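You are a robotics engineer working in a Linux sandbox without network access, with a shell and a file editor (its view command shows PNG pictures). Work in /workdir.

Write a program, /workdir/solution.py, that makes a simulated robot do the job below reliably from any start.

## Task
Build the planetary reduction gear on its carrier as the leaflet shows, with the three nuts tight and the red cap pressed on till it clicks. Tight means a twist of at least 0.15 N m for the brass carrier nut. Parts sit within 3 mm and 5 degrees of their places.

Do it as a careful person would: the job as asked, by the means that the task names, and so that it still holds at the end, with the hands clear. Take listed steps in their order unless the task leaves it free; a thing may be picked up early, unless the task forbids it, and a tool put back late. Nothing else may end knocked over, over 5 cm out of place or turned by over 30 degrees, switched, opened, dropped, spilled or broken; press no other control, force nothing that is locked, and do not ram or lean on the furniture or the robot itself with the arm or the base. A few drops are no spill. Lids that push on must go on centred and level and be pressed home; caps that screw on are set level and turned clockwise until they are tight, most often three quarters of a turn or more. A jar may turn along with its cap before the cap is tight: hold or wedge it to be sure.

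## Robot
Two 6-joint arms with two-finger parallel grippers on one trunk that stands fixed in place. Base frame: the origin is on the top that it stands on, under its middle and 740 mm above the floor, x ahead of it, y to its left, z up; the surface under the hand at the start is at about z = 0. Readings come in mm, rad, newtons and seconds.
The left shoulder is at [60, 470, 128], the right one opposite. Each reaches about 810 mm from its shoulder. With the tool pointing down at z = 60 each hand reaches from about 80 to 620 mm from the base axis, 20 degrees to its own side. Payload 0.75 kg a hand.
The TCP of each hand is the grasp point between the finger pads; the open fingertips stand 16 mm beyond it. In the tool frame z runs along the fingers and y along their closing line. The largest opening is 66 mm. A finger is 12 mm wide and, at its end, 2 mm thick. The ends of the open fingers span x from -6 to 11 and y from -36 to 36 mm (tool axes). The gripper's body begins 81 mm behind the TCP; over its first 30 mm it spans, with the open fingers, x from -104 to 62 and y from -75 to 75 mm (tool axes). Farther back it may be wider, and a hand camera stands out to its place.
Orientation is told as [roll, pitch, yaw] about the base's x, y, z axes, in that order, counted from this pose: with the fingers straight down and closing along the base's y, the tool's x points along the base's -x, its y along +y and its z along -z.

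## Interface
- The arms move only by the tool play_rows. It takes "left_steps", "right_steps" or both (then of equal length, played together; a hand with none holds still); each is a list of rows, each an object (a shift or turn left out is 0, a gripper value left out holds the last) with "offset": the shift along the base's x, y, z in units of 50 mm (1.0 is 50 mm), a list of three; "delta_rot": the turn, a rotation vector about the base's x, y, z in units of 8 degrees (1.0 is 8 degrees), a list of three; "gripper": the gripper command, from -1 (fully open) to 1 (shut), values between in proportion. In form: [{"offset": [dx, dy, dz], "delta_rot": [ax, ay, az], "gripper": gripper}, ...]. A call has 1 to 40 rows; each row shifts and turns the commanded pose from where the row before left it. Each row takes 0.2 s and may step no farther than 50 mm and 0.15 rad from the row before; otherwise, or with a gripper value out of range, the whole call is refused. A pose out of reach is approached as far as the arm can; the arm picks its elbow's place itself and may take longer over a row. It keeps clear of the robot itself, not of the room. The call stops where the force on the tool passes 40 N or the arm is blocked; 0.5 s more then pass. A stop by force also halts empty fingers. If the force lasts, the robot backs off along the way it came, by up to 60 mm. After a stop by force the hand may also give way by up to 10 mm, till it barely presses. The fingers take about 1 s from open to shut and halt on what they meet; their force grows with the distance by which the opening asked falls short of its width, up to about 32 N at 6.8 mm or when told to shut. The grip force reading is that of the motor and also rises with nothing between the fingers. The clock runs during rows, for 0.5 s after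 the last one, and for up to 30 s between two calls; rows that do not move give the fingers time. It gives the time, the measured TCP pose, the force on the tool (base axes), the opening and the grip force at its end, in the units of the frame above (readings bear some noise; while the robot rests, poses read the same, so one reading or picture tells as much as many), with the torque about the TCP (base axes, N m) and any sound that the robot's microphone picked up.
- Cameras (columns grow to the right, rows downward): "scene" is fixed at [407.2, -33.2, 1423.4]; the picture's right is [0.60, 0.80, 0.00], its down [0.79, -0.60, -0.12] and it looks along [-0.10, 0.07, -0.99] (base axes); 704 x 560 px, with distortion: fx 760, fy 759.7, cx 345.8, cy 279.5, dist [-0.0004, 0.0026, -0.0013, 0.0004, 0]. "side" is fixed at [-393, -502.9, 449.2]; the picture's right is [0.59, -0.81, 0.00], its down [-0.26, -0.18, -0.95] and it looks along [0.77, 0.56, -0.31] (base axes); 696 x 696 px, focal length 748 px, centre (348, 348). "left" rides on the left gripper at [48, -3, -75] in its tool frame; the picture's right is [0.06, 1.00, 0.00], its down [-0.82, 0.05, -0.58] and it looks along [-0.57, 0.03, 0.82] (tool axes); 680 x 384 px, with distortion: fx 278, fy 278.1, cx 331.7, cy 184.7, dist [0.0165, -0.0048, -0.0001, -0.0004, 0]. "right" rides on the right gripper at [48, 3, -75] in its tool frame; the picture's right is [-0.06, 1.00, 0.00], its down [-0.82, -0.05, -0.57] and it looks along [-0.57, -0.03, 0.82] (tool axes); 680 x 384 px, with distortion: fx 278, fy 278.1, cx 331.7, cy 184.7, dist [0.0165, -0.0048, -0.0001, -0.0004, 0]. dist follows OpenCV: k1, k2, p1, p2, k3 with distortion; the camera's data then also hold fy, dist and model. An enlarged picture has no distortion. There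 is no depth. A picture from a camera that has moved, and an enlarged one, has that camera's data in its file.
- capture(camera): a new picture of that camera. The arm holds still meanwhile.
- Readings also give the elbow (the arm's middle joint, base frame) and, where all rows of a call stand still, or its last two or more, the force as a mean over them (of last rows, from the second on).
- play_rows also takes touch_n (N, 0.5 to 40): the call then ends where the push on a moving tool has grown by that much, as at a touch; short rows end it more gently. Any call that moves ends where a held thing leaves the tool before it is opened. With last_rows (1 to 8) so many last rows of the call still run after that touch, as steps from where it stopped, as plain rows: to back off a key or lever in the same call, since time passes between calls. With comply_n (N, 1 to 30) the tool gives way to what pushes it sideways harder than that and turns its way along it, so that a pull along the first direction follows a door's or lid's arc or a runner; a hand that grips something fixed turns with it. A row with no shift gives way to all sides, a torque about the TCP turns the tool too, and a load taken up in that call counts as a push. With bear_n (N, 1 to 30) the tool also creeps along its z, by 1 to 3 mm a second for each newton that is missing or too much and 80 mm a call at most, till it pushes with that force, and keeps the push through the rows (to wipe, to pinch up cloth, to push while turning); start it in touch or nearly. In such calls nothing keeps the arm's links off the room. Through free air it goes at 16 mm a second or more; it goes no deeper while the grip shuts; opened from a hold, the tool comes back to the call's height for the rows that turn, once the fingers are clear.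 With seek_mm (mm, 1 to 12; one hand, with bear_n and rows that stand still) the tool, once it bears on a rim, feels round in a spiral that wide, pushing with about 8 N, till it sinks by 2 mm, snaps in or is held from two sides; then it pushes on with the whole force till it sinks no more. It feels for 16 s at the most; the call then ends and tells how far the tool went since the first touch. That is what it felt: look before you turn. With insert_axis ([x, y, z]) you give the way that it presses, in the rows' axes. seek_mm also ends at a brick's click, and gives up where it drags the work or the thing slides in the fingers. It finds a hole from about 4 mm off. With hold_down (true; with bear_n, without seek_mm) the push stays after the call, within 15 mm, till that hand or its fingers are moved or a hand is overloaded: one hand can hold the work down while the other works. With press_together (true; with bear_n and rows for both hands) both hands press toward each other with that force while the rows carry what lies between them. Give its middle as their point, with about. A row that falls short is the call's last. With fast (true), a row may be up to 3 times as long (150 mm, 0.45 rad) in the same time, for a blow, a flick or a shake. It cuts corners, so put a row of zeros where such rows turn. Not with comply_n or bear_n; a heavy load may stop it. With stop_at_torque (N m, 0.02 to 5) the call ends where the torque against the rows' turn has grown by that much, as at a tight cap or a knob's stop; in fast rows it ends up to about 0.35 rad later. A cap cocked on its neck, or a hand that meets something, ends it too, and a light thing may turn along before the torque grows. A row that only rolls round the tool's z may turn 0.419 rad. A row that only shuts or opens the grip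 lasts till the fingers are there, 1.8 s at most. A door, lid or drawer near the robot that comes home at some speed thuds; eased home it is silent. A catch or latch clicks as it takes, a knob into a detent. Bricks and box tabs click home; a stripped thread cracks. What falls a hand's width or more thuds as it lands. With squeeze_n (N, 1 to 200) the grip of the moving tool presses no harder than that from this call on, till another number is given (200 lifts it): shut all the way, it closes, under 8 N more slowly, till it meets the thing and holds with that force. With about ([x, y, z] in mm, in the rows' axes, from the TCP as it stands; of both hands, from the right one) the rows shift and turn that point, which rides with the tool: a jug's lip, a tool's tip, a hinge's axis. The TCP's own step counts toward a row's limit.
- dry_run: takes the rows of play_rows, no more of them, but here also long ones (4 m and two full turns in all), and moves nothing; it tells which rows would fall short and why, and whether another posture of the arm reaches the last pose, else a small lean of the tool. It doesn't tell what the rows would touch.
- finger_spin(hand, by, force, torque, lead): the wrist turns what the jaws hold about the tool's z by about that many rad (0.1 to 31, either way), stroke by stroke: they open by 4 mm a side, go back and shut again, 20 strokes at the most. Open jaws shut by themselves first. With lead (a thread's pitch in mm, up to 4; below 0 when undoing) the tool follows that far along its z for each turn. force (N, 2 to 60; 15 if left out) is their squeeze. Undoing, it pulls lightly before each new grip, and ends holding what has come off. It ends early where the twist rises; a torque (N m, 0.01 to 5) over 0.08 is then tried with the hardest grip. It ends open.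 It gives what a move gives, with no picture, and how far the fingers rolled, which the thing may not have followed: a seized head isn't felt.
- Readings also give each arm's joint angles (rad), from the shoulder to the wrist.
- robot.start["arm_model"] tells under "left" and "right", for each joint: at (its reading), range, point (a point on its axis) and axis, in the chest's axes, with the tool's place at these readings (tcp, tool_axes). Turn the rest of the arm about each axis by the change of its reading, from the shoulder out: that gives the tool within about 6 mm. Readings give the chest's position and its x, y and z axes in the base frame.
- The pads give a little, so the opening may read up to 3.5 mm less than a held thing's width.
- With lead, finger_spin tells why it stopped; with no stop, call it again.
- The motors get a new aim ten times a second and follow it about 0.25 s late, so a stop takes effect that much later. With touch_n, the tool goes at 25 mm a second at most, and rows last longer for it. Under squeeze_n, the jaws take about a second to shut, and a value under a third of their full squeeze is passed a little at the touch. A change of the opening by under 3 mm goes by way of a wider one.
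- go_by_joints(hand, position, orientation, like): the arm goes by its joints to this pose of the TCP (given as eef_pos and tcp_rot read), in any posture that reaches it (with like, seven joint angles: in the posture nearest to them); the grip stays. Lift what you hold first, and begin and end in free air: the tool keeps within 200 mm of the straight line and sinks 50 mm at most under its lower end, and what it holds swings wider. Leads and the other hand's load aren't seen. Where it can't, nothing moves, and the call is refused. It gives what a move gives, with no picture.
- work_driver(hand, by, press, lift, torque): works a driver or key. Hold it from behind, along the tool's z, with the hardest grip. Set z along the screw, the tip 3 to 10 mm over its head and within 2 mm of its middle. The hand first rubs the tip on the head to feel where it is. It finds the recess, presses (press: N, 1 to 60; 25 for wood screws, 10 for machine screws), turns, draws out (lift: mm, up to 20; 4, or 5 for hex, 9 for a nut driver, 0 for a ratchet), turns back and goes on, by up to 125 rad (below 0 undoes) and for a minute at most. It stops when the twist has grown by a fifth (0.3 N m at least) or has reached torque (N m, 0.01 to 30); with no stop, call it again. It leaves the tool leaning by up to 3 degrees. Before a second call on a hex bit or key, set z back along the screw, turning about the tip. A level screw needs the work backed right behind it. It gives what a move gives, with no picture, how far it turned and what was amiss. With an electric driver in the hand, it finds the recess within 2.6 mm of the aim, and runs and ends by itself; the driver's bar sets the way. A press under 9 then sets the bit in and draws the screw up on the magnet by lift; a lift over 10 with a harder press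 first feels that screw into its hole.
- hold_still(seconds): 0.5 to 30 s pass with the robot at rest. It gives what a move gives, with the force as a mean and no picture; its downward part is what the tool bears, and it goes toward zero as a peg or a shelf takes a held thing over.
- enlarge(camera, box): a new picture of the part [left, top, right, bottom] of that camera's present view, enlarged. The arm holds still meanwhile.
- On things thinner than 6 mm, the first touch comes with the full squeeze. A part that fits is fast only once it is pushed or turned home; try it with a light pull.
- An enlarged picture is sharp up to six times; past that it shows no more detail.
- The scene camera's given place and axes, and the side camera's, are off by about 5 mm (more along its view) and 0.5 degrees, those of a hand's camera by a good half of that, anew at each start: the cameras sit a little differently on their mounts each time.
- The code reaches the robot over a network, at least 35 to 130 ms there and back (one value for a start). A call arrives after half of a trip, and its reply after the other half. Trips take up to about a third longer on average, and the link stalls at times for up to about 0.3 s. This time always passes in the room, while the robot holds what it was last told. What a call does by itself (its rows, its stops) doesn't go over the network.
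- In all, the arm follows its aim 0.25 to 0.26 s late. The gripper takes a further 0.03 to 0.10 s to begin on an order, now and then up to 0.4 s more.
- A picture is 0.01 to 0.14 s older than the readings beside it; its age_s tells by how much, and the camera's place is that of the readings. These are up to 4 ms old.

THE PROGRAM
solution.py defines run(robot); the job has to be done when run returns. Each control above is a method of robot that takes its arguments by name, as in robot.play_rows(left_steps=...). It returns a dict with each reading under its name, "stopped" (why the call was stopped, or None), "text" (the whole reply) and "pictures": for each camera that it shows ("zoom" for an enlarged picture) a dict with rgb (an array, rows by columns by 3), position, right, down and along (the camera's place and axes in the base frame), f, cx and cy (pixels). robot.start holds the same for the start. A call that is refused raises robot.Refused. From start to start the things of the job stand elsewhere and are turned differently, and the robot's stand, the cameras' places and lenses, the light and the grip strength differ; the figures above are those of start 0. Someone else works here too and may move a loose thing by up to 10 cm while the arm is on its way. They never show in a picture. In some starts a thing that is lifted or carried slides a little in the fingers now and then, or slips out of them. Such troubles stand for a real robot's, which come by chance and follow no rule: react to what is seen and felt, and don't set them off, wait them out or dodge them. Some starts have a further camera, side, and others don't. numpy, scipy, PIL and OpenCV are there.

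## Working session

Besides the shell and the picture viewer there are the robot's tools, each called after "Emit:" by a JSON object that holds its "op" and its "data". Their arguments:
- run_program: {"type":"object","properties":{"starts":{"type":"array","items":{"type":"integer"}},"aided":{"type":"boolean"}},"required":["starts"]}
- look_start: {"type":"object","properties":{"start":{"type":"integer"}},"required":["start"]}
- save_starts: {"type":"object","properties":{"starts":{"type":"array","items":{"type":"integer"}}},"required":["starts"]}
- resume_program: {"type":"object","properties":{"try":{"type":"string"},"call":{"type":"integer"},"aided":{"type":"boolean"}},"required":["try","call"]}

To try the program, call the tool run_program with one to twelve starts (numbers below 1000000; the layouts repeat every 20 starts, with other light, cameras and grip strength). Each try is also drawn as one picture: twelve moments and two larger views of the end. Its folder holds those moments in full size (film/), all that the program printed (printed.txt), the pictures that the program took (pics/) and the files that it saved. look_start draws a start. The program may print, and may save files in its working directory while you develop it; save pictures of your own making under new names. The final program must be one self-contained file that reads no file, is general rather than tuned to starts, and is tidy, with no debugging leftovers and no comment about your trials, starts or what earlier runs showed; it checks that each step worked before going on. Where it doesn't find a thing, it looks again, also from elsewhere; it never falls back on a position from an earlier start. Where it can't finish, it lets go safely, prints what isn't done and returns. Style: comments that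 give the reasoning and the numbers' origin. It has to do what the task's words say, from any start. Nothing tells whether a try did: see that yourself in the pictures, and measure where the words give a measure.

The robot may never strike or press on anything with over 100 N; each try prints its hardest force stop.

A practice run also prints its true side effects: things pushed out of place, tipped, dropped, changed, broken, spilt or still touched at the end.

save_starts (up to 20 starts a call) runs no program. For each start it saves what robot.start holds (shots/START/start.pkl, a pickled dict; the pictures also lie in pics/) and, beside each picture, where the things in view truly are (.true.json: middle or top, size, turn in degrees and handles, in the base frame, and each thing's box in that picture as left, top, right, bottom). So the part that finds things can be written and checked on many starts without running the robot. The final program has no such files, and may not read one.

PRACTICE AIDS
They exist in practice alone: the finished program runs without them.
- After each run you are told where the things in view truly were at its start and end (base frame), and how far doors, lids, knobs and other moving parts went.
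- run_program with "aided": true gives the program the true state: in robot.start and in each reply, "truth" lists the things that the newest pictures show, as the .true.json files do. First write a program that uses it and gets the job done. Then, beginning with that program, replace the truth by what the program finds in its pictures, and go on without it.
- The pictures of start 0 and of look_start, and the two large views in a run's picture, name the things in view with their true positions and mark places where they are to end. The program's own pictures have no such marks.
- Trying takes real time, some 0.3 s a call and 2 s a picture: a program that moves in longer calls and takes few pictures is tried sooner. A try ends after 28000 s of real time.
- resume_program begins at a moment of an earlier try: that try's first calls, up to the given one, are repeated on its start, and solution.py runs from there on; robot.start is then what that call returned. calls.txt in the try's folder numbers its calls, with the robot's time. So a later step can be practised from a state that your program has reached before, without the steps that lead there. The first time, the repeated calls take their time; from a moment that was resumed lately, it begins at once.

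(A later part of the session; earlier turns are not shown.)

```bash
cd /workdir; cat src/g_find.py src/h_plan.py
```

```text
# --------------------------------------------------------------------------------------------
# Finding loose parts: each way in which each kind can rest is tried against the picture
# --------------------------------------------------------------------------------------------

class Sighting:
    """A Fit of a kind, in the base frame."""

    def __init__(self, kind, view, fit):
        self.kind, self.view, self.T = kind, view, view.T @ fit.T
        self.score, self.share, self.quality = fit.score, fit.share, fit.quality
        self.middle = apply(self.T, kind.middle)
        # Clutter matches a quarter of any outline by chance; the rest counts by its length (mm).
        self.worth = (self.quality - 0.25) * math.sqrt(fit.length / view.scale(self.middle))


def resting_doubt(kind, T, shift, height, tilt, yaw):
    """The covariance of a part at T that can slide and turn on what it lies on."""
    return spread((shift, shift, height), (tilt, tilt, yaw), inv(pose(apply(T, kind.middle))) @ T)


def lying(kind, bearing):
    """The turn of a part that lies on its side with its top this way, and its middle's height."""
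    R = about_z(bearing) @ about_y(np.pi / 2)
    return (R @ about_y(0.09) @ about_z(30 * DEG), 10.4) if kind is NUT else (R, kind.radius)  # on flange and flat


def leaning(kind, tilt, downhill, level):
    """The turn of a flat part that has the lowest point of its rim at this level, and its middle's height."""
    return turn(tilt * np.cross(Z, downhill)), level + kind.radius * math.sin(tilt) + kind.height / 2 * math.cos(tilt)


def rests(bench, kind, point, oddness):
    """The kind's poses over a point. oddness 0: upright; 1: lying, upside down, off its peg or half
    off the board; 2: propped up on anything."""
    outside, levels = bench.past_edge(point), bench.levels(point, 16)
    compass = [bench.ground[:3, :3] @ polar(1, k * 45 * DEG) for k in range(8)]
    ways = []  # the turn, and the height of the middle
    if oddness == (kind in PEGGED):
        ways += [(np.eye(3), level + kind.height / 2) for level in levels]
    if oddness == 0 and kind in PEGGED and outside < 0:
        ways.append((np.eye(3), PEG_TOP + kind.height / 2))
    if oddness == 1 and kind.radius < 12:
        count = 24 if kind is NUT else 16 if kind in (PIN, CAP) else 10
        for k in range(count):
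            R, height = lying(kind, k / count * np.pi * (1 if kind.reversible else 2))
            ways += [(R, level + height) for level in levels]
        if not kind.reversible:
            ways += [(DOWN, level + kind.height / 2) for level in levels]
    elif oddness == 1 and -kind.radius < outside < kind.radius + 15:
        for out in compass:
            if bench.past_edge(point + 10 * out) - bench.past_edge(point - 10 * out) > 12:
                for foot in (1.85, 1.35, 1.05, 0.88):  # from its lower rim to the board's edge, in radii
                    ways.append(leaning(kind, math.asin(min(BOARD_TOP / (foot * kind.radius), 0.75)), out, 0))
    elif oddness == 2 and kind.radius > 12:
        tilts = (0.1, 0.2, 0.35) if kind.radius > 40 else (0.22, 0.45, 0.7)
        ways += [leaning(kind, tilt, out, level) for tilt in tilts for out in compass for level in levels]
    return [pose(np.r_[point[:2], height] - R @ kind.middle, R) for R, height in ways]


def slid(view, kind, T, reach):
    """The best place for a part within reach (mm) of T at the same height, and its score."""
    middle = apply(T, kind.middle)
    scale = view.scale(middle)
    score, shift = view.slide(kind.shape, inv(view.T) @ T, reach * scale, 2 + int(scale > 3.5))
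    return score, moved(T, view.place(view.pixel(middle) + shift, middle[2]) - middle)


def spins(kind, T, always=False):
    """T turned about its axis, in steps over one tooth or side."""
    count = {COVER: 24, NUT: 5}.get(kind, 4) if kind.turns and (always or abs(T[2, 2]) > 0.3) else 1
    return [T @ pose(R=about_z(2 * np.pi * (k - count // 2) / count / max(kind.turns, 1))) for k in range(count)]


def fitted(view, kind, T):
    """Fits a loose part that has been placed to a few pixels."""
    T = max((slid(view, kind, spun, 2.5) for spun in spins(kind, T)), key=lambda found: found[0])[1]
    upright = abs(T[2, 2]) > 0.995
    tilt = 0.01 if upright else 0.04 if abs(T[2, 2]) < 0.2 else 0.15
    doubt = resting_doubt(kind, T, 3, 1.0 if upright else 1.5, tilt, 0.15)
    return Sighting(kind, view, view.fit(kind.shape, inv(view.T) @ T, doubt, 4))


def right_colour(sighting):
    """The cap is red, and the other small parts are not."""
    view, middle = sighting.view, sighting.middle
    u, v = np.clip(view.pixel(middle), 0, view.size - 1).astype(int)
    half = int(6 * view.scale(middle))
    red = np.median(redness(view.rgb[max(v - half, 0):v + half + 1, max(u - half, 0):u + half + 1]))
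    return red > 1.5 if sighting.kind is CAP else red < 2.5


def plausible(bench, sighting):
    """Whether it has the right colour, and rests on something without being sunk in it."""
    kind, view, middle = sighting.kind, sighting.view, sighting.middle
    points = apply(sighting.T, kind.points)
    if not right_colour(sighting) or bench.is_mirage(sighting) or gaps(bench.furniture(), points).min() < -3.5:
        return False
    if kind.radius > 12 and sighting.T[:3, 2] @ unit(view.T[:3, 3] - middle) < 0.4:
        return False  # a disc seen edge on would match any straight line
    on_print = bench.past_edge(view.place(view.pixel(middle), BOARD_TOP), bench.LABEL) < 6
    if sighting.quality < 0.55 and on_print or sighting.quality < 0.45 and bench.over_carrier(middle):
        return False  # there, clutter matches more than it does elsewhere
    lowest = points[:, 2].argmin()
    levels = bench.levels(middle, 4) + bench.levels(points[lowest], 4) * int(0.3 < sighting.T[2, 2] < 0.998)
    levels += [PEG_TOP] * int(kind in PEGGED)
    return np.abs(np.array(levels) - points[lowest, 2]).min() < 4


def candidates(bench, view, kind, points, reach, oddness):
    """Sightings of a kind within reach of the points."""
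    tries, found = [], []
    for point in points:
        scored = sorted((slid(view, kind, T, reach) for T in rests(bench, kind, point, oddness)), key=lambda t: -t[0])
        tries += [(score, T) for score, T in scored[:4] if score > 0.28]
    for _, T in sorted(tries, key=lambda t: -t[0]):
        if sum(np.linalg.norm(s.middle - apply(T, kind.middle)) < 14 for s in found) < 4:
            found.append(fitted(view, kind, T))
    return [s for s in found if s.share > (0.3 if kind.radius > 40 else 0.7) and plausible(bench, s)]


def rivals(kind):
    """The other kinds that a part could be taken for."""
    return [other for other in KIT if other is not kind and (other.radius > 40) == (kind.radius > 40)]


def identify(bench, view, kinds, point, reach=12, expected=None):
    """The best account of what a close picture shows near a point; None if there is no good one.
    expected: the pose in which the first kind was last seen there."""
    found = [] if expected is None else [fitted(view, kinds[0], slid(view, kinds[0], expected, reach)[1])]
    for oddness in range(3):
        if oddness < 2 or all(s.quality < 0.6 for s in found):
            fresh = [s for kind in kinds for s in candidates(bench, view, kind, [point], reach, oddness)]
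            found = sorted(found + [s for s in fresh if not overlaps(bench, s)], key=lambda s: -s.worth)
    DEV.found(view, 'identify', found)  #dev
    if not found:
        return None
    # A polished pin mirrors the board, and so hides much of its outline.
    needed = 0.3 if found[0].kind is PIN else 0.4
    as_expected = expected is not None and found[0].kind is kinds[0] and np.linalg.norm(found[0].middle - point) < 4
    return found[0] if found[0].quality > needed - 0.07 * as_expected else None


def hide(view, bench, arm=None, but=None):
    """Tells a picture what of the assembly, and of this arm's load, can hide a thing from it."""
    things = [(part.kind.shape, part.T) for part in bench.seated() if part is not but]
    things += [(CARRIER, bench.carrier)] * int(but is not CARRIER)
    view.hiders = [(shape, inv(view.T) @ T) for shape, T in things]
    if arm and arm.held:
        view.hiders.append((arm.held.shape, inv(arm.mount) @ arm.hold))


def cover_up(view, kind, T):
    """Keeps the edges of a part that is accounted for out of further searches."""
    C = inv(view.T) @ T
    if apply(C, kind.points)[:, 2].min() > 20:
        mask = view.silhouette(apply(C, kind.points), 3)
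        if kind is ANNULUS:
            gap = [view.silhouette(apply(C, circle(53, z))) for z in (0, 19)]
            mask &= ~(gap[0] & gap[1])
        view.ignore(mask)


def cover_known(bench, view, over_carrier=False):
    """over_carrier: a part may have fallen on the assembly, so only its edges are kept out."""
    hide(view, bench)
    (x0, y0), (x1, y1) = bench.BOARD
    board = Shape().block([(x0, y0), (x1, y0), (x1, y1), (x0, y1)], 0, BOARD_TOP, 150)
    view.mute(board, bench.ground, int(2.5 * view.scale(view.place(view.size / 2, 0))))
    for part in bench.parts + bench.sockets:
        if part.seat and over_carrier:
            view.mute(part.kind.shape, part.T, 2)
        else:
            cover_up(view, part.kind, part.T)
    hulls = [apply(pose(250 * X, about_y(30 * DEG)), lattice((0,), (-222, 222), (0, 60)))]  # the leaflet
    if over_carrier:
        view.mute(CARRIER, bench.carrier, 2)
    else:
        hulls += [at + lattice((-7, 7), (-7, 7), (DISC_TOP, 90)) for at in [np.zeros(3)] + STUDS]
        hulls += [np.vstack([circle(66, 27), circle(66, DISC_TOP)]), lattice((-69, 69), (-69, 69), (12, 21))]
    for points in hulls:
        P = apply(inv(view.T) @ bench.ground, points)
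        if P[:, 2].min() > 20:
            view.ignore(view.silhouette(P, 2))


def unrest(view, point):
    """For each pixel, how far (mm) it is from a patch with edges of most directions."""
    scale = view.scale(point)
    window = (2 * int(13 * scale) + 1,) * 2
    amounts = np.sort([cv2.blur(np.float32(layer > 0.35), window) for layer in view.direction_maps(2)], axis=0)
    return cv2.distanceTransform((amounts[2] < 0.012 / scale).astype(np.uint8), cv2.DIST_L2, 3) / scale


def proposals(bench, view, kinds, oddness):
    """What a wide picture seems to show besides the known things."""
    middle, found = view.place(view.size / 2, 15), []
    calm = unrest(view, middle)
    for kind in kinds:
        step = 40 if kind.radius > 40 else 24
        axis = np.arange(-260, 261, step)
        grid = middle + lattice(axis, axis, (0,))
        uv = view.pixel(grid)
        u, v = np.clip(uv, 0, view.size - 1).astype(int).T
        near = (np.abs(uv - np.c_[u, v]) < step).all(1) & (calm[v, u] < step / 2 + kind.radius * (kind is ANNULUS))
        found += candidates(bench, view, kind, [p for p in grid[near] if bench.within(p)], 0.6 * step, oddness)
    edges = view.direction_maps(2).max(0) > 0.35
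    for s in found:  # print and folded cloth have edges all round what seems a part; real ones stand free
        P, scale = apply(inv(view.T) @ s.T, s.kind.points), view.scale(s.middle)
        s.worth -= 4 * edges[view.silhouette(P, int(10 * scale)) & ~view.silhouette(P, int(3 * scale))].mean()
    return [s for s in found if s.quality > 0.2]


def overlaps(bench, sighting):
    """Whether a known thing stands there. A small part may lie within the annulus, or on the assembly."""
    for part in bench.parts + bench.sockets:
        apart = np.linalg.norm((part.middle - sighting.middle)[:2])
        small, large = sorted((part.kind, sighting.kind), key=lambda kind: kind.radius)
        inside = large is ANNULUS and small is not ANNULUS and apart < 56 - 0.7 * small.radius
        if part.seat:
            sunk = gaps(part.solids(), apply(sighting.T, sighting.kind.points)).min() < -3.5
            if sunk and not part.kind.turns or part.kind is sighting.kind and np.linalg.norm(part.middle - sighting.middle) < 9:
                return True
        elif not inside and apart < large.radius + 0.6 * small.radius:
            return True
    return False


def go_and_look(bench, point, distance, size, yaws=(0, 2.9, -2.9)):
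    """A picture of a point from above, by the nearer arm that can; None if neither can."""
    for arm in sorted(bench.arms, key=lambda arm: np.linalg.norm(point - arm.shoulder)):
        T = vantage(bench, arm, point, distance, yaws)
        if T is not None:
            with contextlib.suppress(Shortfall):
                bench.travel(arm, T, WIDEST)
                return look(arm, point, size)
    return None


def take_stock(bench, points, yaws=(0, 2.9, -2.9), over_carrier=False, close_looks=14):
    """Looks down on the points and enters the parts that were missing."""
    views = [view for view in (go_and_look(bench, point, 280, 185, yaws) for point in points) if view]
    for view in views:
        cover_known(bench, view, over_carrier)

    def enter(sighting):
        bench.enter(sighting.kind, sighting.T)
        DEV.found(sighting.view, 'enter', [sighting])  #dev
        for view in views:
            cover_up(view, sighting.kind, sighting.T)

    # Large parts go first, as their teeth and holes pass for small ones; then what is plain to see.
    for large in (True, False):
        kinds = [kind for kind in bench.missing() if (kind.radius > 40) == large]
        for s in sorted((s for view in views for s in proposals(bench, view, kinds, 0)), key=lambda s: -s.worth):
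            if s.quality > 0.62 and s.kind in bench.missing() and not overlaps(bench, s):
                enter(s)
    # What is left is faint, or lies oddly. The likeliest places get a close look.
    kinds, tried = [kind for kind in bench.missing() if kind is not SOCKET], []
    found = [s for view in views for oddness in (0, 1) for s in proposals(bench, view, kinds, oddness)] if kinds else []
    for s in sorted(found, key=lambda s: -s.worth):
        if len(tried) < close_looks and s.kind in bench.missing() and not overlaps(bench, s) \
                and all(np.linalg.norm((s.middle - point)[:2]) > 18 for point in tried):
            tried.append(s.middle)
            DEV.found(s.view, 'doubtful', [s])  #dev
            view = go_and_look(bench, s.middle, 150 + s.kind.radius, 50 + 1.5 * s.kind.radius)
            if view:
                cover_known(bench, view, over_carrier)
                seen = identify(bench, view, [s.kind] + rivals(s.kind), s.middle)
                if seen and seen.kind in bench.missing():
                    enter(seen)


def tiles(bench, shift=(0, 0), margin=0):
    """Points whose pictures overlap and cover the board with 70 mm round it, row by row."""
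    points = []
    for row, y in enumerate(np.array([-105, -315] + [-500] * margin + [105, 315] + [500] * margin) + shift[1]):
        xs = np.arange(-105 - 100 * margin, 300 if abs(y) > 200 else 200, 100) + shift[0]
        points += [apply(bench.ground, (x, y, 15)) for x in (xs[::-1] if row % 2 else xs)]
    return points


def search(bench, kind, near=None):
    """Looks for a missing part: round where it was, then everywhere, then from other sides."""
    rounds = [(tiles(bench), (0, 2.9, -2.9), False), (tiles(bench, (50, 0), 1), (1.0, -1.0, 2.1, -2.1), True)]
    if near is not None:
        near = np.r_[near[:2], 15]
        rounds.insert(0, ([near - 55 * X, near + 55 * X], (0, 2.9, -2.9), bench.over_carrier(near, 40)))
    for points, yaws, over_carrier in rounds:
        if kind not in bench.missing():
            return
        take_stock(bench, points, yaws, over_carrier)


# --------------------------------------------------------------------------------------------
# Planning: which hand takes a part and how, and whether it has to be set down on the way
# --------------------------------------------------------------------------------------------

class Seat:
    """A part's place on the carrier, and the heights above it at which the part may catch.

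    guide: the kind that it slides over, which has some play of its own.
    floor: how high over the disc the fingertips stop; a flat ring slides the rest by itself."""

    def __init__(self, kind, at, height, catches, guide=None, floor=0.7):
        self.kind, self.at, self.height, self.catches = kind, np.array(at, float), height, catches
        self.guide, self.floor = guide, DISC_TOP + floor

    def phase(self, bench):
        """The turn that the part must have on the carrier; None if any will do."""
        def meshed(gear):
            T = inv(bench.carrier) @ gear.T
            if gear.kind is SUN:  # a tooth of one faces a gap of the other
                line = heading(self.at)
                return line + np.pi + np.pi / 16 - (heading(T[:, 0]) - line) * 20 / 16
            line = heading(T[:, 3])
            return line + np.pi / 52 + (heading(T[:, 0]) - line - np.pi) * 16 / 52

        if self.kind in (PLANET, ANNULUS):
            phases = np.array([meshed(gear) for gear in bench.seated(SUN if self.kind is PLANET else PLANET)])
            return float(np.angle(np.exp(1j * self.kind.turns * phases).sum())) / self.kind.turns
        return 0.0 if self.kind is COVER else None

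    def poses(self, bench):
        at, phase = self.at, self.phase(bench)
        for guide in bench.seated(self.guide) if self.guide else []:
            offset = (apply(inv(bench.carrier), guide.middle) - self.at) * (1, 1, 0)
            if np.linalg.norm(offset) < 3:
                at = self.at + 0.7 * offset  # it is measured to a third of its play
        count = 72 if phase is None else self.kind.turns
        return [bench.carrier @ pose(at + self.height * Z, about_z((phase or 0) + 2 * np.pi * k / count)) for k in range(count)]


THREAD_START = 36.0  # the height at which a nut that is put on its stud comes to rest
LEAFLET = [*(Seat(PIN, at, -10, (10,)) for at in PINS),
           Seat(THRUST, (0, 0, 0), 0.5, (48,), floor=6),  # the pins and studs crowd the fingers
           *(Seat(WASHER, at, 0.5, (25.5,), PIN) for at in PINS),
           *(Seat(CAGE, at, 3.5, (22.5,), PIN) for at in PINS),
           Seat(SUN, (0, 0, 0), 3.5, (45,)),
           *(Seat(PLANET, at, 3.5, (22.5, 16), CAGE) for at in PINS),
           Seat(ANNULUS, (0, 0, 0), 0.5, (19,)),
           Seat(COVER, (0, 0, 0), 19.8, (22.4, 17.7, 6)),
           *(Seat(NUT, at, THREAD_START, (6.4,)) for at in STUDS),
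           Seat(CAP, (0, 0, 0), 40, (8,))]


def cheapest(options, dear, allowed=lambda *option: True):
    """The least total and its option. Each option begins with a first part of its cost; the rest
    is dear to work out, so that is done only while the option can still win."""
    queue = [(option[0], k, False) for k, option in enumerate(options) if np.isfinite(option[0])]
    heapq.heapify(queue)
    while queue and np.isfinite(queue[0][0]):
        cost, k, complete = heapq.heappop(queue)
        if not complete:
            heapq.heappush(queue, (cost + dear(*options[k][1:]), k, True))
        elif allowed(*options[k][1:]):
            return cost, options[k][1:]
    return np.inf, None


def effort(bench, arm, G):
    """A cost for a stretched arm, a tilted tool, and a pose like one that has failed."""
    cost = arm.strain(G) + math.acos(min(-G[2, 2], 1.0)) ** 2
    for step in (step_between(G, failed) for failed in bench.spurned):
        cost += 3 * math.exp(-step[:3] @ step[:3] / 40 ** 2 - step[3:] @ step[3:] / 0.5 ** 2)
    return cost


def crowding(solids, G, opening):
    """A cost for what stands close to the hand. Fingertips may just brush the surface below."""
    room = gaps(solids, apply(G, hand_points(opening)))
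    return np.inf if room.min() < -1.4 else float(2 * np.exp(-room / 2.5).sum())


def upward(G):
    """The steepest way off a part that keeps it midway between the fingers."""
    return unit(Z - G[2, 1] * G[:3, 1])


def raised(G, height):
    """G moved upward till the open hand is above this height."""
    return moved(G, max(height - apply(G, hand_points(WIDEST))[:, 2].min(), 0) * Z)


def lookout(bench, part, G):
    """Where the hand stands for a last look at a part that it is to take at G."""
    clear = DISC_TOP + 54 if bench.over_carrier(G[:3, 3], 25) else 54
    return raised(G @ pose(-15 * Z), max(clear, apply(part.T, part.kind.points)[:, 2].max() + 20))


def slant_of(hold):
    """The angle (rad) between the fingers and a part in them: 0 if they come from its top."""
    return np.pi / 2 if abs(hold[1, 2]) > 0.7 else math.atan2(hold[0, 2], -hold[2, 2])


@functools.cache
def grips(kind, steep):
    """Poses of the tool in a part's axes. If the part lies, its y has to be level."""
    if not steep:
        spins_ = (0, np.pi)
    elif kind in (PLANET, NUT):  # on two pairs of teeth, or on two flats
        spins_ = (np.arange(kind.turns) + 0.5 * (kind is PLANET)) * 2 * np.pi / kind.turns
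    else:
        spins_ = np.arange(24) * 15 * DEG
    found = []
    for slant in np.arange(-20, 20) * 9 * DEG:
        across = abs(math.sin(slant))  # a slanted fingertip hangs one corner lower
        # A nut is held on the axis that the wrist turns about, the annulus by its rim.
        point = TIP * Z if kind is NUT and not slant else TIP - 1.5 * across * Z - 61 * Y * (kind is ANNULUS)
        for R in (about_z(spin) @ about_y(slant) @ DOWN for spin in spins_):
            found.append(pose((kind.hold_height + 3 * across) * Z - R @ point, R))
    for R in (np.array([way * Y, way * Z, X]).T for way in (-1, 1) if not steep):  # by its two ends
        found.append(pose(kind.middle + (kind.radius - 1.5) * X - R @ TIP, R))
    return np.array(found)


def grasps(part):
    """Poses of the tool on a part, no more than 56 degrees from upright, and the holds that they give."""
    kind, T = part.kind, part.T
    steep = bool(abs(T[2, 2]) > 0.6)
    if not (kind.turns and steep):
        T = pose(T[:3, 3], about_z(heading(T[:, 2])) @ about_y(math.acos(np.clip(T[2, 2], -1, 1))))
    ends = [T] + [T @ pose(kind.height * Z, DOWN)] * int(kind.reversible and T[2, 2] < 0.6)
    found = [(G, inv(G) @ end) for end in ends for G in end @ grips(kind, steep) if G[2, 2] < -0.55]
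    # A small, tall part can be taken at a greater slant than it is fitted with, and be set down first.
    most = np.inf if T[2, 2] < 0.6 else 1.0 if kind.radius < 30 and kind.height > 10 else kind.slant + 0.01
    return [(G, hold) for G, hold in found if abs(slant_of(hold)) < most]


def best_grasp(bench, parts, arms, bias, onward=lambda arm, hold: 0):
    """The cost, and (part, arm, tool's pose, hold, opening). bias and onward add to the cost."""
    solids, options = {part: bench.solids(without=part) for part in parts}, []
    for part in parts:
        for G, hold in grasps(part):
            for arm in arms if np.isfinite(bias(G, hold)) else []:
                cost, width = effort(bench, arm, G) + bias(G, hold), part.kind.span(hold)
                options += [(cost, part, arm, G, hold, width + 14), (cost + 0.7, part, arm, G, hold, width + 8)]

    def dear(part, arm, G, hold, opening):
        cost = crowding(solids[part], G, opening) + 0.3 * arm.strain(lookout(bench, part, G))
        return cost + onward(arm, hold) if np.isfinite(cost) else cost

    return cheapest(options, dear, lambda part, arm, G, *_: bench.permits(arm, lookout(bench, part, G), G))


def clear_spots(bench, arm, kind):
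    """Some flat, free places that this arm reaches, and the arm that fits the parts too; with a cost."""
    def reach(other, point):
        return other.strain(pose(point + 30 * Z, about_z(heading(point - other.shoulder)) @ DOWN))

    solids, spots = bench.solids(), []
    radius = max(kind.radius + 10, 36)
    probe = np.vstack([circle(r, 6) for r in np.arange(radius, 0, -12)])
    for point in bench.carrier[:3, 3] * (1, 1, 0) + lattice(np.arange(-200, 181, 20), np.arange(-220, 241, 20), (0,)):
        levels = bench.levels(point, kind.radius + 12)
        # The hand has to turn clear of the pole and of the arms' bases.
        if len(levels) == 1 and np.linalg.norm(point) > 150 and not any(other.near_base(point) for other in bench.arms):
            point = point + levels[0] * Z
            spots.append((reach(arm, point) + reach(bench.fitter, point), point))
    chosen = []
    for cost, point in sorted(spots, key=lambda spot: spot[0]):
        if np.isfinite(cost) and len(chosen) < 6 and all(np.linalg.norm(point - other) > 55 for _, other in chosen) \
                and not bench.over_carrier(point, 60) and gaps(solids, point + probe).min() > 4:
            chosen.append((reach(bench.fitter, point), point))
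    return chosen


def placing(kind, T, hold, floor):
    """The tool's pose that has a part at T, and how far above it the fingertips have to stay."""
    G = T @ inv(hold)
    return G, max(floor - apply(G, finger_points(kind.span(hold), (0,)))[..., 2].min(), 0)


def best_put(bench, arm, seat, hold, spots, fit=True):
    """The cost, and (the part's next pose, the height of the surface there; None in its seat)."""
    kind, solids, options = seat.kind, bench.solids(), []
    slant = slant_of(hold)

    def distant(other):  # the longer the arm's stretch, the less exact it is, above all under load
        return (9 if kind.turns else 3) * (np.linalg.norm(bench.carrier[:3, 3] - other.shoulder) / 600) ** 2

    def offer(cost, T, level):
        G, lift = placing(kind, T, hold, seat.floor if level is None else level + 0.5)
        if kind is NUT and level is None:  # the wrist needs room for the first turn
            cost += 0.5 * (arm.solve(G)[5] + 2.2) ** 2 * (arm.solve(G)[5] > -2.2)
        options.append((cost + effort(bench, arm, G), T, level, moved(G, lift * Z)))

    if fit and abs(slant) < kind.slant + 0.1:
        for T in seat.poses(bench):
            offer(distant(arm) + 4 * slant ** 2, T, None)
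    for quarters in range(-2, 3):  # upright, or part of the way there
        pitch = slant - quarters * np.pi / 2
        if abs(pitch) < 1.0 and (quarters == 0 or kind.radius < 12):
            for yaw in np.arange(12) * 30 * DEG:
                R = about_z(yaw) @ about_y(pitch) @ DOWN @ hold[:3, :3]
                R = align(R[:, 2], unit(R[:, 2] * ((1, 1, 0) if quarters % 2 else Z))) @ R
                base = -(R @ kind.middle) * (1, 1, 0) - (kind.points @ R[2]).min() * Z
                for cost, spot in spots:
                    offer(2.5 + cost + distant(bench.fitter) + 5 * abs(quarters), pose(spot + base, R), spot[2])

    def dear(T, level, G):
        cost = crowding(solids, G, kind.span(hold) + 6) + 0.3 * arm.strain(raised(G, 54 if level is not None else DISC_TOP + 54))
        if T[2, 2] < 0.6 and np.isfinite(cost):  # it must be possible to turn it further from there
            limit = math.acos(max(T[2, 2], -1)) - 0.5
            further = best_grasp(bench, [Part(kind, T)], bench.arms, lambda _, new: 0 if abs(slant_of(new)) < limit else np.inf)
            cost += min(max(further[0] - 1, 0), 9)
        return cost

    cost, best = cheapest(options, dear)
    return cost, best and best[:2]


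def plan(bench, seat):
    """The grasp that brings one of the loose parts to the seat most easily."""
    spots = {arm: clear_spots(bench, arm, seat.kind) for arm in bench.arms}
    known = {}

    def quarters(_, hold):  # the least that the rest can cost
        return 5 * math.ceil((abs(slant_of(hold)) - 1.0) / (np.pi / 2))

    def onward(arm, hold):
        key = arm, round(slant_of(hold), 2), seat.kind.span(hold)
        if key not in known:
            known[key] = best_put(bench, arm, seat, hold, spots[arm])[0] - quarters(None, hold)
        return known[key]

    parts = [part for part in bench.parts if part.kind is seat.kind and not part.seat]
    cost, grasp = best_grasp(bench, parts, bench.arms, quarters, onward)
    if grasp is None:
        raise Trouble(f'no hand can get at the {seat.kind.name}' if parts else f'no {seat.kind.name} is to be found')
    DEV.note('plan', seat.kind.name, cost, grasp[0].middle, grasp[1].side)  #dev
    return grasp[:4]
```

Emit:
{"op": "run_program", "data": {"starts": [19,3,2,12]}}

```text
start 19: the program ran to its end; ended at 982 s after 546 calls; force stops 0; side effects: wash tote was pushed out of place; picture: runs/015_start19/film.png
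truly, at the start (base frame, mm): planet pin middle [547.0, -162.0, 18.0], turned -149.0 degrees; brass planet washer middle [345.0, -55.0, 23.0], turned -90.0 degrees; needle roller cage middle [181.0, 197.0, 8.0], turned -18.0 degrees; planet gear middle [193.0, 107.0, 8.0], turned 28.0 degrees; planet pin middle [411.0, -280.0, 30.0], turned 148.0 degrees; brass planet washer middle [345.0, -113.0, 23.0], turned -90.0 degrees; needle roller cage middle [189.0, 3.0, 8.0], turned -166.0 degrees; planet gear middle [388.0, 408.0, 20.0], turned -133.0 degrees; planet pin middle [206.0, -35.0, 6.0], turned 103.0 degrees; brass planet washer middle [345.0, -171.0, 23.0], turned -90.0 degrees; needle roller cage middle [401.0, 119.0, 20.0], turned -33.0 degrees; planet gear middle [308.0, 392.0, 20.0], turned -99.0 degrees; copper thrust ring middle [470.0, 35.0, 23.0], turned -90.0 degrees; sun gear middle [470.0, 125.0, 29.0], turned -90.0 degrees; annulus gear middle [447.0, 280.0, 22.0], turned -90.0 degrees; carrier cover middle [453.0, -85.0, 30.0], turned -90.0 degrees
truly, at the end (base frame, mm): planet pin middle [290.0, 115.0, 50.0], turned 137.0 degrees; brass planet washer middle [345.0, -55.0, 23.0], turned -90.0 degrees; needle roller cage middle [181.0, 197.0, 8.0], turned -18.0 degrees; planet gear middle [193.0, 107.0, 8.0], turned 28.0 degrees; planet pin middle [351.0, 80.0, 50.0], turned 81.0 degrees; brass planet washer middle [345.0, -113.0, 23.0], turned -90.0 degrees; needle roller cage middle [189.0, 3.0, 8.0], turned -166.0 degrees; planet gear middle [388.0, 408.0, 20.0], turned -133.0 degrees; planet pin middle [206.0, -35.0, 6.0], turned 103.0 degrees; brass planet washer middle [345.0, -171.0, 23.0], turned -90.0 degrees; needle roller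 cage middle [401.0, 119.0, 20.0], turned -33.0 degrees; planet gear middle [308.0, 392.0, 20.0], turned -99.0 degrees; copper thrust ring middle [470.0, 35.0, 23.0], turned -90.0 degrees; sun gear middle [470.0, 125.0, 29.0], turned -90.0 degrees; annulus gear middle [447.0, 280.0, 22.0], turned -90.0 degrees; carrier cover middle [453.0, -85.0, 30.0], turned -90.0 degrees
Stopped: no pin is to be found. Not done: pin, thrust ring, washer, washer, washer, cage, cage, cage, sun, planet, planet, planet, annulus, cover, nut, nut, nut, cap
calls 546 clock 981.5 wall 1780

start 3: the program ran to its end; ended at 1486 s after 767 calls; force stops 0; side effects: none; picture: runs/015_start3/film.png
truly, at the start (base frame, mm): planet pin middle [459.0, -216.0, 30.0], turned 15.0 degrees; brass planet washer middle [345.0, -5.0, 23.0], turned -90.0 degrees; needle roller cage middle [280.0, 413.0, 20.0], turned 119.0 degrees; planet gear middle [250.0, 508.0, 17.0], turned -10.0 degrees; planet pin middle [325.0, -191.0, 30.0], turned -110.0 degrees; brass planet washer middle [345.0, -63.0, 23.0], turned -90.0 degrees; needle roller cage middle [368.0, 227.0, 20.0], turned 119.0 degrees; planet gear middle [220.0, 377.0, 18.0], turned 15.0 degrees; planet pin middle [564.0, -109.0, 18.0], turned 143.0 degrees; brass planet washer middle [345.0, -121.0, 23.0], turned -90.0 degrees; needle roller cage middle [403.0, 59.0, 20.0], turned -176.0 degrees; planet gear middle [213.0, 289.0, 15.0], turned -95.0 degrees; copper thrust ring middle [470.0, 85.0, 23.0], turned -90.0 degrees; sun gear middle [455.0, 171.0, 29.0], turned 29.0 degrees; annulus gear middle [447.0, 330.0, 22.0], turned -90.0 degrees; carrier cover middle [453.0, -35.0, 30.0], turned -90.0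 degrees
truly, at the end (base frame, mm): planet pin middle [290.0, 164.0, 50.0], turned -45.0 degrees; brass planet washer middle [351.0, 130.0, 44.0], turned -180.0 degrees; needle roller cage middle [290.0, 164.0, 53.0], turned 94.0 degrees; planet gear middle [350.0, 129.0, 53.0], turned 81.0 degrees; planet pin middle [351.0, 129.0, 50.0], turned 91.0 degrees; brass planet washer middle [290.0, 164.0, 44.0], turned -83.0 degrees; needle roller cage middle [351.0, 129.0, 53.0], turned -124.0 degrees; planet gear middle [290.0, 94.0, 53.0], turned 104.0 degrees; planet pin middle [290.0, 95.0, 50.0], turned 24.0 degrees; brass planet washer middle [290.0, 95.0, 44.0], turned 33.0 degrees; needle roller cage middle [290.0, 94.0, 53.0], turned -164.0 degrees; planet gear middle [291.0, 164.0, 53.0], turned 57.0 degrees; copper thrust ring middle [311.0, 130.0, 44.0], turned -177.0 degrees; sun gear middle [310.0, 129.0, 62.0], turned -92.0 degrees; annulus gear middle [311.0, 129.0, 52.0], turned 132.0 degrees; carrier cover middle [310.0, 129.0, 71.0], turned 150.0 degrees
The gear is built: the three nuts are tight and the cap has clicked.
calls 767 clock 1485.8 wall 3300

start 2: the program ran to its end; ended at 1376 s after 708 calls; force stops 0; side effects: none; picture: runs/015_start2/film.png
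truly, at the start (base frame, mm): planet pin middle [249.0, -231.0, 30.0], turned 72.0 degrees; brass planet washer middle [345.0, -5.0, 23.0], turned -90.0 degrees; needle roller cage middle [262.0, 334.0, 20.0], turned 21.0 degrees; planet gear middle [184.0, -31.0, 8.0], turned -79.0 degrees; planet pin middle [199.0, -166.0, 18.0], turned 106.0 degrees; brass planet washer middle [345.0, -63.0, 23.0], turned -90.0 degrees; needle roller cage middle [424.0, 158.0, 20.0], turned 62.0 degrees; planet gear middle [202.0, 461.0, 8.0], turned 94.0 degrees; planet pin middle [206.0, -90.0, 6.0], turned 70.0 degrees; brass planet washer middle [345.0, -121.0, 23.0], turned -90.0 degrees; needle roller cage middle [478.0, 141.0, 20.0], turned 110.0 degrees; planet gear middle [277.0, 509.0, 16.0], turned -150.0 degrees; copper thrust ring middle [470.0, 85.0, 23.0], turned -90.0 degrees; sun gear middle [213.0, 277.0, 25.0], turned -113.0 degrees; annulus gear middle [447.0, 330.0, 22.0], turned -90.0 degrees; carrier cover middle [453.0, -35.0, 30.0], turned -90.0 degrees
truly, at the end (base frame, mm): planet pin middle [290.0, 165.0, 50.0], turned 164.0 degrees; brass planet washer middle [351.0, 130.0, 44.0], turned -175.0 degrees; needle roller cage middle [290.0, 164.0, 53.0], turned -37.0 degrees; planet gear middle [350.0, 129.0, 53.0], turned -92.0 degrees; planet pin middle [351.0, 130.0, 50.0], turned 29.0 degrees; brass planet washer middle [290.0, 165.0, 44.0], turned -90.0 degrees; needle roller cage middle [350.0, 129.0, 53.0], turned -87.0 degrees; planet gear middle [290.0, 94.0, 53.0], turned -24.0 degrees; planet pin middle [290.0, 94.0, 50.0], turned 86.0 degrees; brass planet washer middle [290.0, 95.0, 44.0], turned 33.0 degrees; needle roller cage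 middle [290.0, 94.0, 53.0], turned -145.0 degrees; planet gear middle [291.0, 164.0, 53.0], turned 87.0 degrees; copper thrust ring middle [310.0, 130.0, 44.0], turned -46.0 degrees; sun gear middle [310.0, 129.0, 62.0], turned 136.0 degrees; annulus gear middle [311.0, 130.0, 52.0], turned 10.0 degrees; carrier cover middle [310.0, 128.0, 71.0], turned 150.0 degrees
The gear is built: the three nuts are tight and the cap has clicked.
calls 708 clock 1376.2 wall 3071

start 12: the program ran to its end; ended at 1287 s after 688 calls; force stops 0; side effects: none; picture: runs/015_start12/film.png
truly, at the start (base frame, mm): planet pin middle [257.0, -252.0, 30.0], turned -112.0 degrees; brass planet washer middle [295.0, -55.0, 23.0], turned -90.0 degrees; needle roller cage middle [220.0, 358.0, 20.0], turned -163.0 degrees; planet gear middle [322.0, 386.0, 20.0], turned 89.0 degrees; planet pin middle [135.0, -115.0, 18.0], turned -122.0 degrees; brass planet washer middle [295.0, -113.0, 23.0], turned -90.0 degrees; needle roller cage middle [363.0, 37.0, 20.0], turned 116.0 degrees; planet gear middle [198.0, 455.0, 18.0], turned 102.0 degrees; planet pin middle [328.0, -105.0, 30.0], turned -76.0 degrees; brass planet washer middle [295.0, -171.0, 23.0], turned -90.0 degrees; needle roller cage middle [297.0, 280.0, 20.0], turned -170.0 degrees; planet gear middle [136.0, 86.0, 8.0], turned 98.0 degrees; copper thrust ring middle [420.0, 35.0, 23.0], turned -90.0 degrees; sun gear middle [375.0, 117.0, 29.0], turned -15.0 degrees; annulus gear middle [397.0, 280.0, 22.0], turned -90.0 degrees; carrier cover middle [403.0, -85.0, 30.0], turned -90.0 degrees
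truly, at the end (base frame, mm): planet pin middle [240.0, 45.0, 50.0], turned 40.0 degrees; brass planet washer middle [301.0, 80.0, 44.0], turned 124.0 degrees; needle roller cage middle [240.0, 45.0, 53.0], turned 124.0 degrees; planet gear middle [241.0, 114.0, 53.0], turned -83.0 degrees; planet pin middle [301.0, 80.0, 50.0], turned -174.0 degrees; brass planet washer middle [241.0, 115.0, 44.0], turned -84.0 degrees; needle roller cage middle [241.0, 114.0, 53.0], turned -166.0 degrees; planet gear middle [241.0, 45.0, 53.0], turned 9.0 degrees; planet pin middle [240.0, 115.0, 50.0], turned -25.0 degrees; brass planet washer middle [240.0, 45.0, 44.0], turned -177.0 degrees; needle roller cage middle [301.0, 80.0, 53.0], turned -124.0 degrees; planet gear middle [300.0, 81.0, 53.0], turned 104.0 degrees; copper thrust ring middle [260.0, 80.0, 44.0], turned -51.0 degrees; sun gear middle [261.0, 79.0, 62.0], turned 127.0 degrees; annulus gear middle [260.0, 82.0, 52.0], turned 118.0 degrees; carrier cover middle [260.0, 80.0, 71.0], turned 30.0 degrees
The gear is built: the three nuts are tight and the cap has clicked.
calls 688 clock 1287.0 wall 3100
```

```bash
cd /workdir; ls runs/015_start19; cat runs/015_start19/out.txt | cut -c1-220 | head -150
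```

```text
calls.txt
film
film.png
log.pkl
out.txt
pics
printed.txt
solution.py
state00.pkl
state01.pkl
state02.pkl
views.pkl
3 fingers right 0.79
5 fingers right 0.66
8 fingers left 0.94
10 fingers left 0.97
12 carrier left 0.73 [ 36.94 -23.88   0.29   0.78  -2.43  -1.67]
14 carrier left 0.76 [ 1.46  2.7  -0.41 -0.29  0.52  0.01]
16 carrier left 0.75 [-0.07 -0.95  0.63 -0.03  0.07  0.02]
18 carrier left 0.7 [ 1.69 -0.24  1.75 -0.02 -0.06  0.07]
20 carrier left 0.78 [ 0.48 -0.08 -0.45  0.31 -0.34  0.  ]
22 carrier left 0.75 [ 0.41  0.95 -1.01  0.29 -0.29 -0.  ]
24 carrier left 0.82 [ 0.32  0.26 -0.41  0.07 -0.31  0.06]
26 carrier left 0.77 [-0.18  0.13  0.27  0.05  0.1  -0.03]
29 carrier right 0.61 [36.66 19.25 -2.63 -1.32 -1.12  6.14]
31 carrier right 0.58 [ 2.15 -2.48 -2.81 -0.4  -0.06 -0.14]
33 carrier right 0.67 [-1.05 -0.69 -0.8  -0.21 -0.11 -0.25]
35 carrier right 0.67 [-0.65  0.33  0.68 -0.07  0.02 -0.06]
37 carrier right 0.59 [-1.73  0.08 -1.01 -0.15  0.13 -0.03]
39 carrier right 0.64 [-0.5  -0.26 -0.75 -0.03  0.03 -0.01]
41 carrier right 0.71 [ 0.64 -0.21  0.42 -0.02 -0.12 -0.01]
41 errors [ 1.06 -0.28 -0.07 -1.79  0.92 -1.43] [-0.09 -0.59  0.6   0.95 -1.1   1.64] [310.69  80.56  41.05] 0.4
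75   dry ok
78   dry ok
80 enter v66 annulus [446.3 281.3  22.7] t0 q0.82 s0.87 w16.6
80 enter v49 cover [454.3 -83.6  29.2] t0 q0.67 s0.74 w12.8
80 enter v68 sun [470.9 127.   29.7] t0 q0.72 s0.77 w11.1
80 enter v62 planet [193.1 107.    8. ] t0 q0.87 s0.91 w9.7
80 enter v74 planet [386.4 408.8  21.2] t0 q0.84 s0.87 w9.6
80 enter v77 planet [306.1 392.2  21. ] t0 q0.83 s0.86 w8.7
80 enter v66 cage [402.2 119.9  19.7] t0 q0.74 s0.78 w7.0
80 enter v43 cage [190.4   2.8   7.2] t0 q0.70 s0.74 w6.8
80 enter v62 cage [180.6 196.8   7.4] t0 q0.72 s0.76 w6.4
80 enter v45 socket [ 281.8 -112.2   16.3] t0 q0.79 s0.83 w6.2
80 enter v45 socket [281.4 -54.3  16. ] t0 q0.78 s0.82 w6.1
80 enter v45 socket [ 282.1 -170.    16.5] t0 q0.78 s0.82 w6.0
80 enter v45 washer [347.1 -54.3  21. ] t0 q0.62 s0.68 w5.7
80 enter v59 nut [ 193.6 -238.5    9.4] t0 q0.68 s0.72 w4.5
80 enter v57 cap [ 252.5 -328.2    5.3] t0 q0.63 s0.67 w4.2
80 doubtful v47 washer [ 348.8 -114.6   13.8] t0 q0.61 s0.65 w6.2
83 identify v83 washer [ 346.1 -113.1   22.5] t0 q0.61 s0.67 w6.3 | washer [ 346.8 -112.8   19.7] t42 q0.41 s0.47 w2.8
83 enter v83 washer [ 346.1 -113.1   22.5] t0 q0.61 s0.67 w6.3
83 doubtful v57 washer [ 350.  -168.8   13.6] t0 q0.64 s0.69 w6.0
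85 identify v85 washer [ 345.8 -171.1   22.7] t0 q0.66 s0.69 w7.2 | pin [ 338.1 -170.9   32.2] t0 q0.43 s0.48 w1.9
85 enter v85 washer [ 345.8 -171.1   22.7] t0 q0.66 s0.69 w7.2
85 doubtful v47 thrust ring [471.2  36.8  22.2] t0 q0.53 s0.60 w4.7
88 identify v88 thrust ring [471.4  37.7  22.8] t0 q0.86 s0.90 w12.0 | pin [474.3  45.8  31.3] t0 q0.29 s0.34 w0.4
88 enter v88 thrust ring [471.4  37.7  22.8] t0 q0.86 s0.90 w12.0
88 doubtful v57 nut [ 333.2 -230.    21.6] t0 q0.61 s0.67 w4.2
91 identify v91 nut [ 332.5 -230.1   22.2] t0 q0.68 s0.76 w5.4 | socket [ 332.5 -230.9   19.8] t0 q0.21 s0.29 w-0.5
91 enter v91 nut [ 332.5 -230.1   22.2] t0 q0.68 s0.76 w5.4
91 doubtful v57 nut [ 302.7 -305.1    9.5] t0 q0.60 s0.66 w3.9
93 identify v93 nut [ 301.9 -305.2    9.7] t0 q0.71 s0.77 w5.7 | socket [ 303.7 -302.     9.1] t45 q0.32 s0.38 w0.8
93 enter v93 nut [ 301.9 -305.2    9.7] t0 q0.71 s0.77 w5.7
93 doubtful v55 pin [ 412.5 -279.    29.8] t0 q0.39 s0.52 w1.1
95 identify v95 pin [ 412.1 -279.1   29.5] t0 q0.53 s0.68 w2.9 | cage [ 413.9 -281.    22.3] t90 q0.16 s0.27 w-1.2
95 enter v95 pin [ 412.1 -279.1   29.5] t0 q0.53 s0.68 w2.9
95 doubtful v51 pin [ 548.7 -159.4   17.8] t0 q0.40 s0.52 w0.7
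97 identify v97 pin [ 549.  -159.6   18.2] t0 q0.30 s0.44 w0.5 | pin [ 549.4 -147.5    7. ] t91 q0.10 s0.17 w-1.7
97 doubtful v43 pin [207.6 -36.1   5.1] t89 q0.26 s0.32 w-0.5
99 identify v99 pin [207.2 -36.2   5.8] t89 q0.26 s0.33 w0.1 | nut [201.5 -45.5  11.2] t97 q0.16 s0.31 w-1.1
99 doubtful v62 pin [226.2 118.2  17.5] t89 q0.25 s0.50 w-0.7
102 identify v102 nut [225.1 111.4  24.5] t103 q0.12 s0.24 w-1.4
102 doubtful v55 pin [ 400.8 -348.     6. ] t87 q0.32 s0.42 w-1.0
105 identify v105 pin [ 406.7 -358.3    8.9] t91 q0.12 s0.20 w-1.4 | pin [ 393.8 -337.9    7.7] t91 q0.11 s0.15 w-1.5
105 doubtful v68 pin [540.4 148.2  18. ] t0 q0.24 s0.32 w-1.3
108 identify v108 pin [548.7 152.9   6. ] t93 q0.19 s0.24 w-0.6 | socket [541.9 161.2  13.5] t49 q0.16 s0.22 w-0.9
108 doubtful v53 pin [545.4 -81.2   6.2] t90 q0.21 s0.42 w-1.4
111 identify v111 cage [550.6 -84.2   7.8] t88 q0.24 s0.45 w-0.1 | nut [552.8 -73.4  10.8] t89 q0.20 s0.40 w-0.5
111 doubtful v55 pin [ 405.1 -374.8    6.9] t86 q0.27 s0.30 w-1.4
113 identify v113 pin [ 415.6 -377.8    3.4] t87 q0.12 s0.22 w-1.4 | nut [ 413.6 -389.8   11. ] t98 q0.09 s0.17 w-1.5
113 doubtful v68 pin [546.  168.2   5.7] t90 q0.24 s0.40 w-1.5
116 identify v116 nut [549.2 170.1   9.1] t95 q0.24 s0.48 w-0.1 | pin [544.9 155.5   8.1] t88 q0.22 s0.34 w-0.4
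151   dry ok
154   dry ok
156 doubtful v127 pin [ 548.4 -159.3   17.6] t0 q0.40 s0.52 w0.8
159 identify v159 pin [ 547.8 -160.1   18.7] t0 q0.49 s0.63 w2.5 | socket [ 548.1 -154.2   11.4] t24 q0.13 s0.16 w-1.3
159 enter v159 pin [ 547.8 -160.1   18.7] t0 q0.49 s0.63 w2.5
159 doubtful v119 pin [207.4 -36.2   4.9] t90 q0.27 s0.33 w-0.4
161 identify v161 nut [214.6 -40.5  12.2] t92 q0.21 s0.42 w-0.5 | pin [207.3 -38.7   7.3] t93 q0.15 s0.21 w-1.1
161 doubtful v129 pin [545.3 -92.4   6.1] t90 q0.26 s0.52 w-0.8
163 identify v163 nut [552.6 -79.9  11.2] t90 q0.26 s0.50 w0.1 | cage [550.5 -82.8   6.5] t88 q0.23 s0.43 w-0.2
163 doubtful v131 pin [ 399.3 -348.3    6.8] t90 q0.34 s0.43 w-0.8
165 identify v165 nut [ 408.  -343.8    9.6] t99 q0.14 s0.24 w-1.3 | pin [ 402.7 -350.4    3.4] t90 q0.11 s0.15 w-1.5
165 doubtful v144 pin [545.7 167.5   5.8] t90 q0.25 s0.40 w-1.2
168 identify v168 pin [548.7 153.8   4.4] t85 q0.26 s0.37 w0.2 | cage [548.4 173.    9.4] t93 q0.21 s0.40 w-0.5
168 doubtful v144 pin [540.4 147.9  18. ] t0 q0.23 s0.32 w-1.3
170 identify v170 nut [548.2 160.7   9.1] t98 q0.23 s0.37 w-0.2 | pin [548.8 153.8   5.9] t90 q0.20 s0.39 w-0.5
170 doubtful v131 pin [ 405.1 -375.5    7.1] t87 q0.28 s0.30 w-1.3
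173 identify v173 cage [ 398.6 -385.1   10.7] t88 q0.16 s0.22 w-1.1 | pin [ 404.2 -377.7    8.3] t88 q0.11 s0.15 w-1.5
173 doubtful v131 pin [ 387.1 -374.3    7.2] t90 q0.28 s0.36 w-1.4
175 identify v175 nut [ 401.1 -386.9   10.8] t91 q0.12 s0.22 w-1.5 | pin [ 395.  -364.8   17.5] t0 q0.08 s0.09 w-1.8
175 doubtful v133 pin [ 311.6 -382.4    6.2] t90 q0.20 s0.33 w-1.5
177 identify v177 cap [ 316.1 -374.8   12.3] t90 q0.10 s0.19 w-1.5 | pin [ 310.8 -381.2    5.6] t94 q0.10 s0.18 w-1.7
200   dry ok
203   dry ok
225   dry ok
246   dry ok
249   dry ok
251 doubtful v181 pin [207.8 -38.1   5.9] t89 q0.26 s0.46 w-0.4
254 identify v254 nut [206.6 -43.8  11.1] t99 q0.24 s0.47 w-0.1 | pin [206.5 -32.8   6.7] t89 q0.19 s0.34 w-0.7
254 doubtful v216 pin [550.5 152.2   6.3] t90 q0.37 s0.53 w-0.7
257 identify v257 cage [550.4 161.9   9.7] t89 q0.32 s0.62 w0.7 | nut [549. 161.  10.] t90 q0.31 s0.56 w0.7
257 doubtful v195 pin [ 400.5 -347.7    5.4] t90 q0.41 s0.44 w-0.8
260 identify v260 cage [ 406.  -348.2    7.8] t95 q0.10 s0.18 w-1.6 | pin [ 406.  -357.6    9.6] t90 q0.10 s0.17 w-1.7
260 doubtful v218 pin [544.6 276.1   5.9] t89 q0.21 s0.42 w-1.0
263 identify v263 nut [541.2 283.6  10.3] t92 q0.17 s0.33 w-0.9 | socket [533.3 262.6  13.8] t50 q0.15 s0.29 w-1.0
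263 doubtful v205 pin [ 345.6 -420.1    6. ] t89 q0.22 s0.42 w-1.1
266 identify v266 nut [ 343.6 -412.7   11.8] t95 q0.11 s0.21 w-1.3 | pin [ 336.1 -413.8    6.1] t89 q0.11 s0.21 w-1.5
266 doubtful v235 pin [516.3 435.   18. ] t92 q0.23 s0.45 w-1.3
269 identify v269 pin [515.5 425.2  15.5] t90 q0.13 s0.25 w-1.2
269 doubtful v193 pin [ 468.9 -380.8    5.1] t90 q0.25 s0.31 w-1.4
272 identify v272 cage [ 461.2 -376.6    7.8] t96 q0.20 s0.29 w-0.6 | pin [ 471.3 -379.4    7.8] t97 q0.15 s0.29 w-1.1
272 doubtful v216 pin [531.8 251.8   6.3] t89 q0.26 s0.51 w-1.6
275 identify v275 pin [532.6 239.9   6.1] t90 q0.22 s0.44 w-0.3 | socket [535.3 256.3  12.6] t50 q0.14 s0.27 w-1.1
275 doubtful v248 pin [254.4 633.4   6.8] t90 q0.21 s0.42 w-1.6
277 identify v277 
277 doubtful v248 pin [276.2 633.6   6.6] t89 q0.21 s0.42 w-1.7
279 identify v279 
279 doubtful v207 pin [ 468.  -443.1    5.9] t90 q0.26 s0.36 w-1.8
282 identify v282 nut [ 453.9 -451.4   11.2] t93 q0.07 s0.13 w-1.5 | pin [ 477.7 -455.7    5.2] t91 q0.10 s0.17 w-1.6
282 doubtful v216 pin [550.  224.4   6. ] t90 q0.20 s0.41 w-1.8
285 identify v285 pin [546.8 236.1   8.7] t88 q0.18 s0.35 w-0.7 | cage [550.5 233.4   8.5] t92 q0.09 s0.17 w-1.9
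285 doubtful v248 pin [297.1 633.8   6.6] t89 q0.20 s0.41 w-1.9
287 identify v287 
287 doubtful v209 pin [ 490.8 -416.4    5.8] t89 q0.24 s0.29 w-1.9
290 identify v290 nut [ 497.5 -417.1    9.5] t96 q0.09 s0.14 w-1.3 | pin [ 492.6 -409.2    6.9] t91 q0.11 s0.14 w-1.5
290 ==== step 0 pin clock 528.2 wall 1000 cpu 198
290 plan pin 4.51 [ 412.15 -279.07   29.51] right
292 identify v292 pin [ 411.8 -279.1   29.7] t0 q0.55 s0.67 w3.2 | pin [ 410.6 -281.1   18.9] t91 q0.13 s0.22 w-1.4
292 grasp right pin 0.05 26 tilt 0.19 slant -0.0 [ 0.5   0.5   1.59 -0.02  1.08 -0.17]
295   settle [ 1.24 -0.01 -0.61]
296   settle [ 0.95 -1.31 -1.22]
297   settle [ 0.01  0.79 -0.13] gave up
298   shut 10.5 [ 0.21  0.29 -0.24]
301   hold v301 pin 0.68 0.58 0.62 [ 0.37 -0.4  -0.09 -0.06 -0.1  -0.01]
303 set down right [150.69 -39.44   0.  ] [-0. -0.  1.] 0 [ 0.58 -0.44 -0.55]
306 plan pin 2.06 [151.27 -39.87  18.  ] left
309 identify v309 pin [151.5 -38.7  16.4] t1 q0.66 s0.74 w4.3 | pin [149.4 -40.3   7.1] t89 q0.13 s0.25 w-1.3
309 grasp left pin 0.17 26 tilt 1.03 slant -0.0 [-1.4   0.86  1.04  0.01  1.24 -2.03]
312   settle [ 0.03 -0.54  0.63]
313   shut 10.5 [-0.07  0.06 -0.27]
315 insert left pin tilt 0.14 [-0.94  0.69  1.13  0.03  1.31 -1.44] [0.37 1.7  0.18]
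316   hold v316 pin 0.76 0.58 0.66 [ 0.86  0.99 -0.67  0.97 -0.49  0.  ]
317   carrier v317 0.81 0.46 [ 0.33  0.73  0.17  0.05 -0.12  0.08]
318   settle [-0.48 -0.3   0.55]
319   stage 6.5 0 [ 0.17 -0.11 -0.05]
320   stage -1.2 0 [ 0.33 -0.41  1.65]
324   carrier v324 0.82 0.46 [ 0.25  0.52  0.33  0.09 -0.1   0.16]
324 confirm v324 pin 0.82 0.77 1 [ 0.23 -0.51  0.34 -0.15 -0.03  0.  ]
324 ==== step 1 pin clock 587.9 wall 1098 cpu 201
324 plan pin 4.76 [ 547.79 -160.09   18.69] right
```

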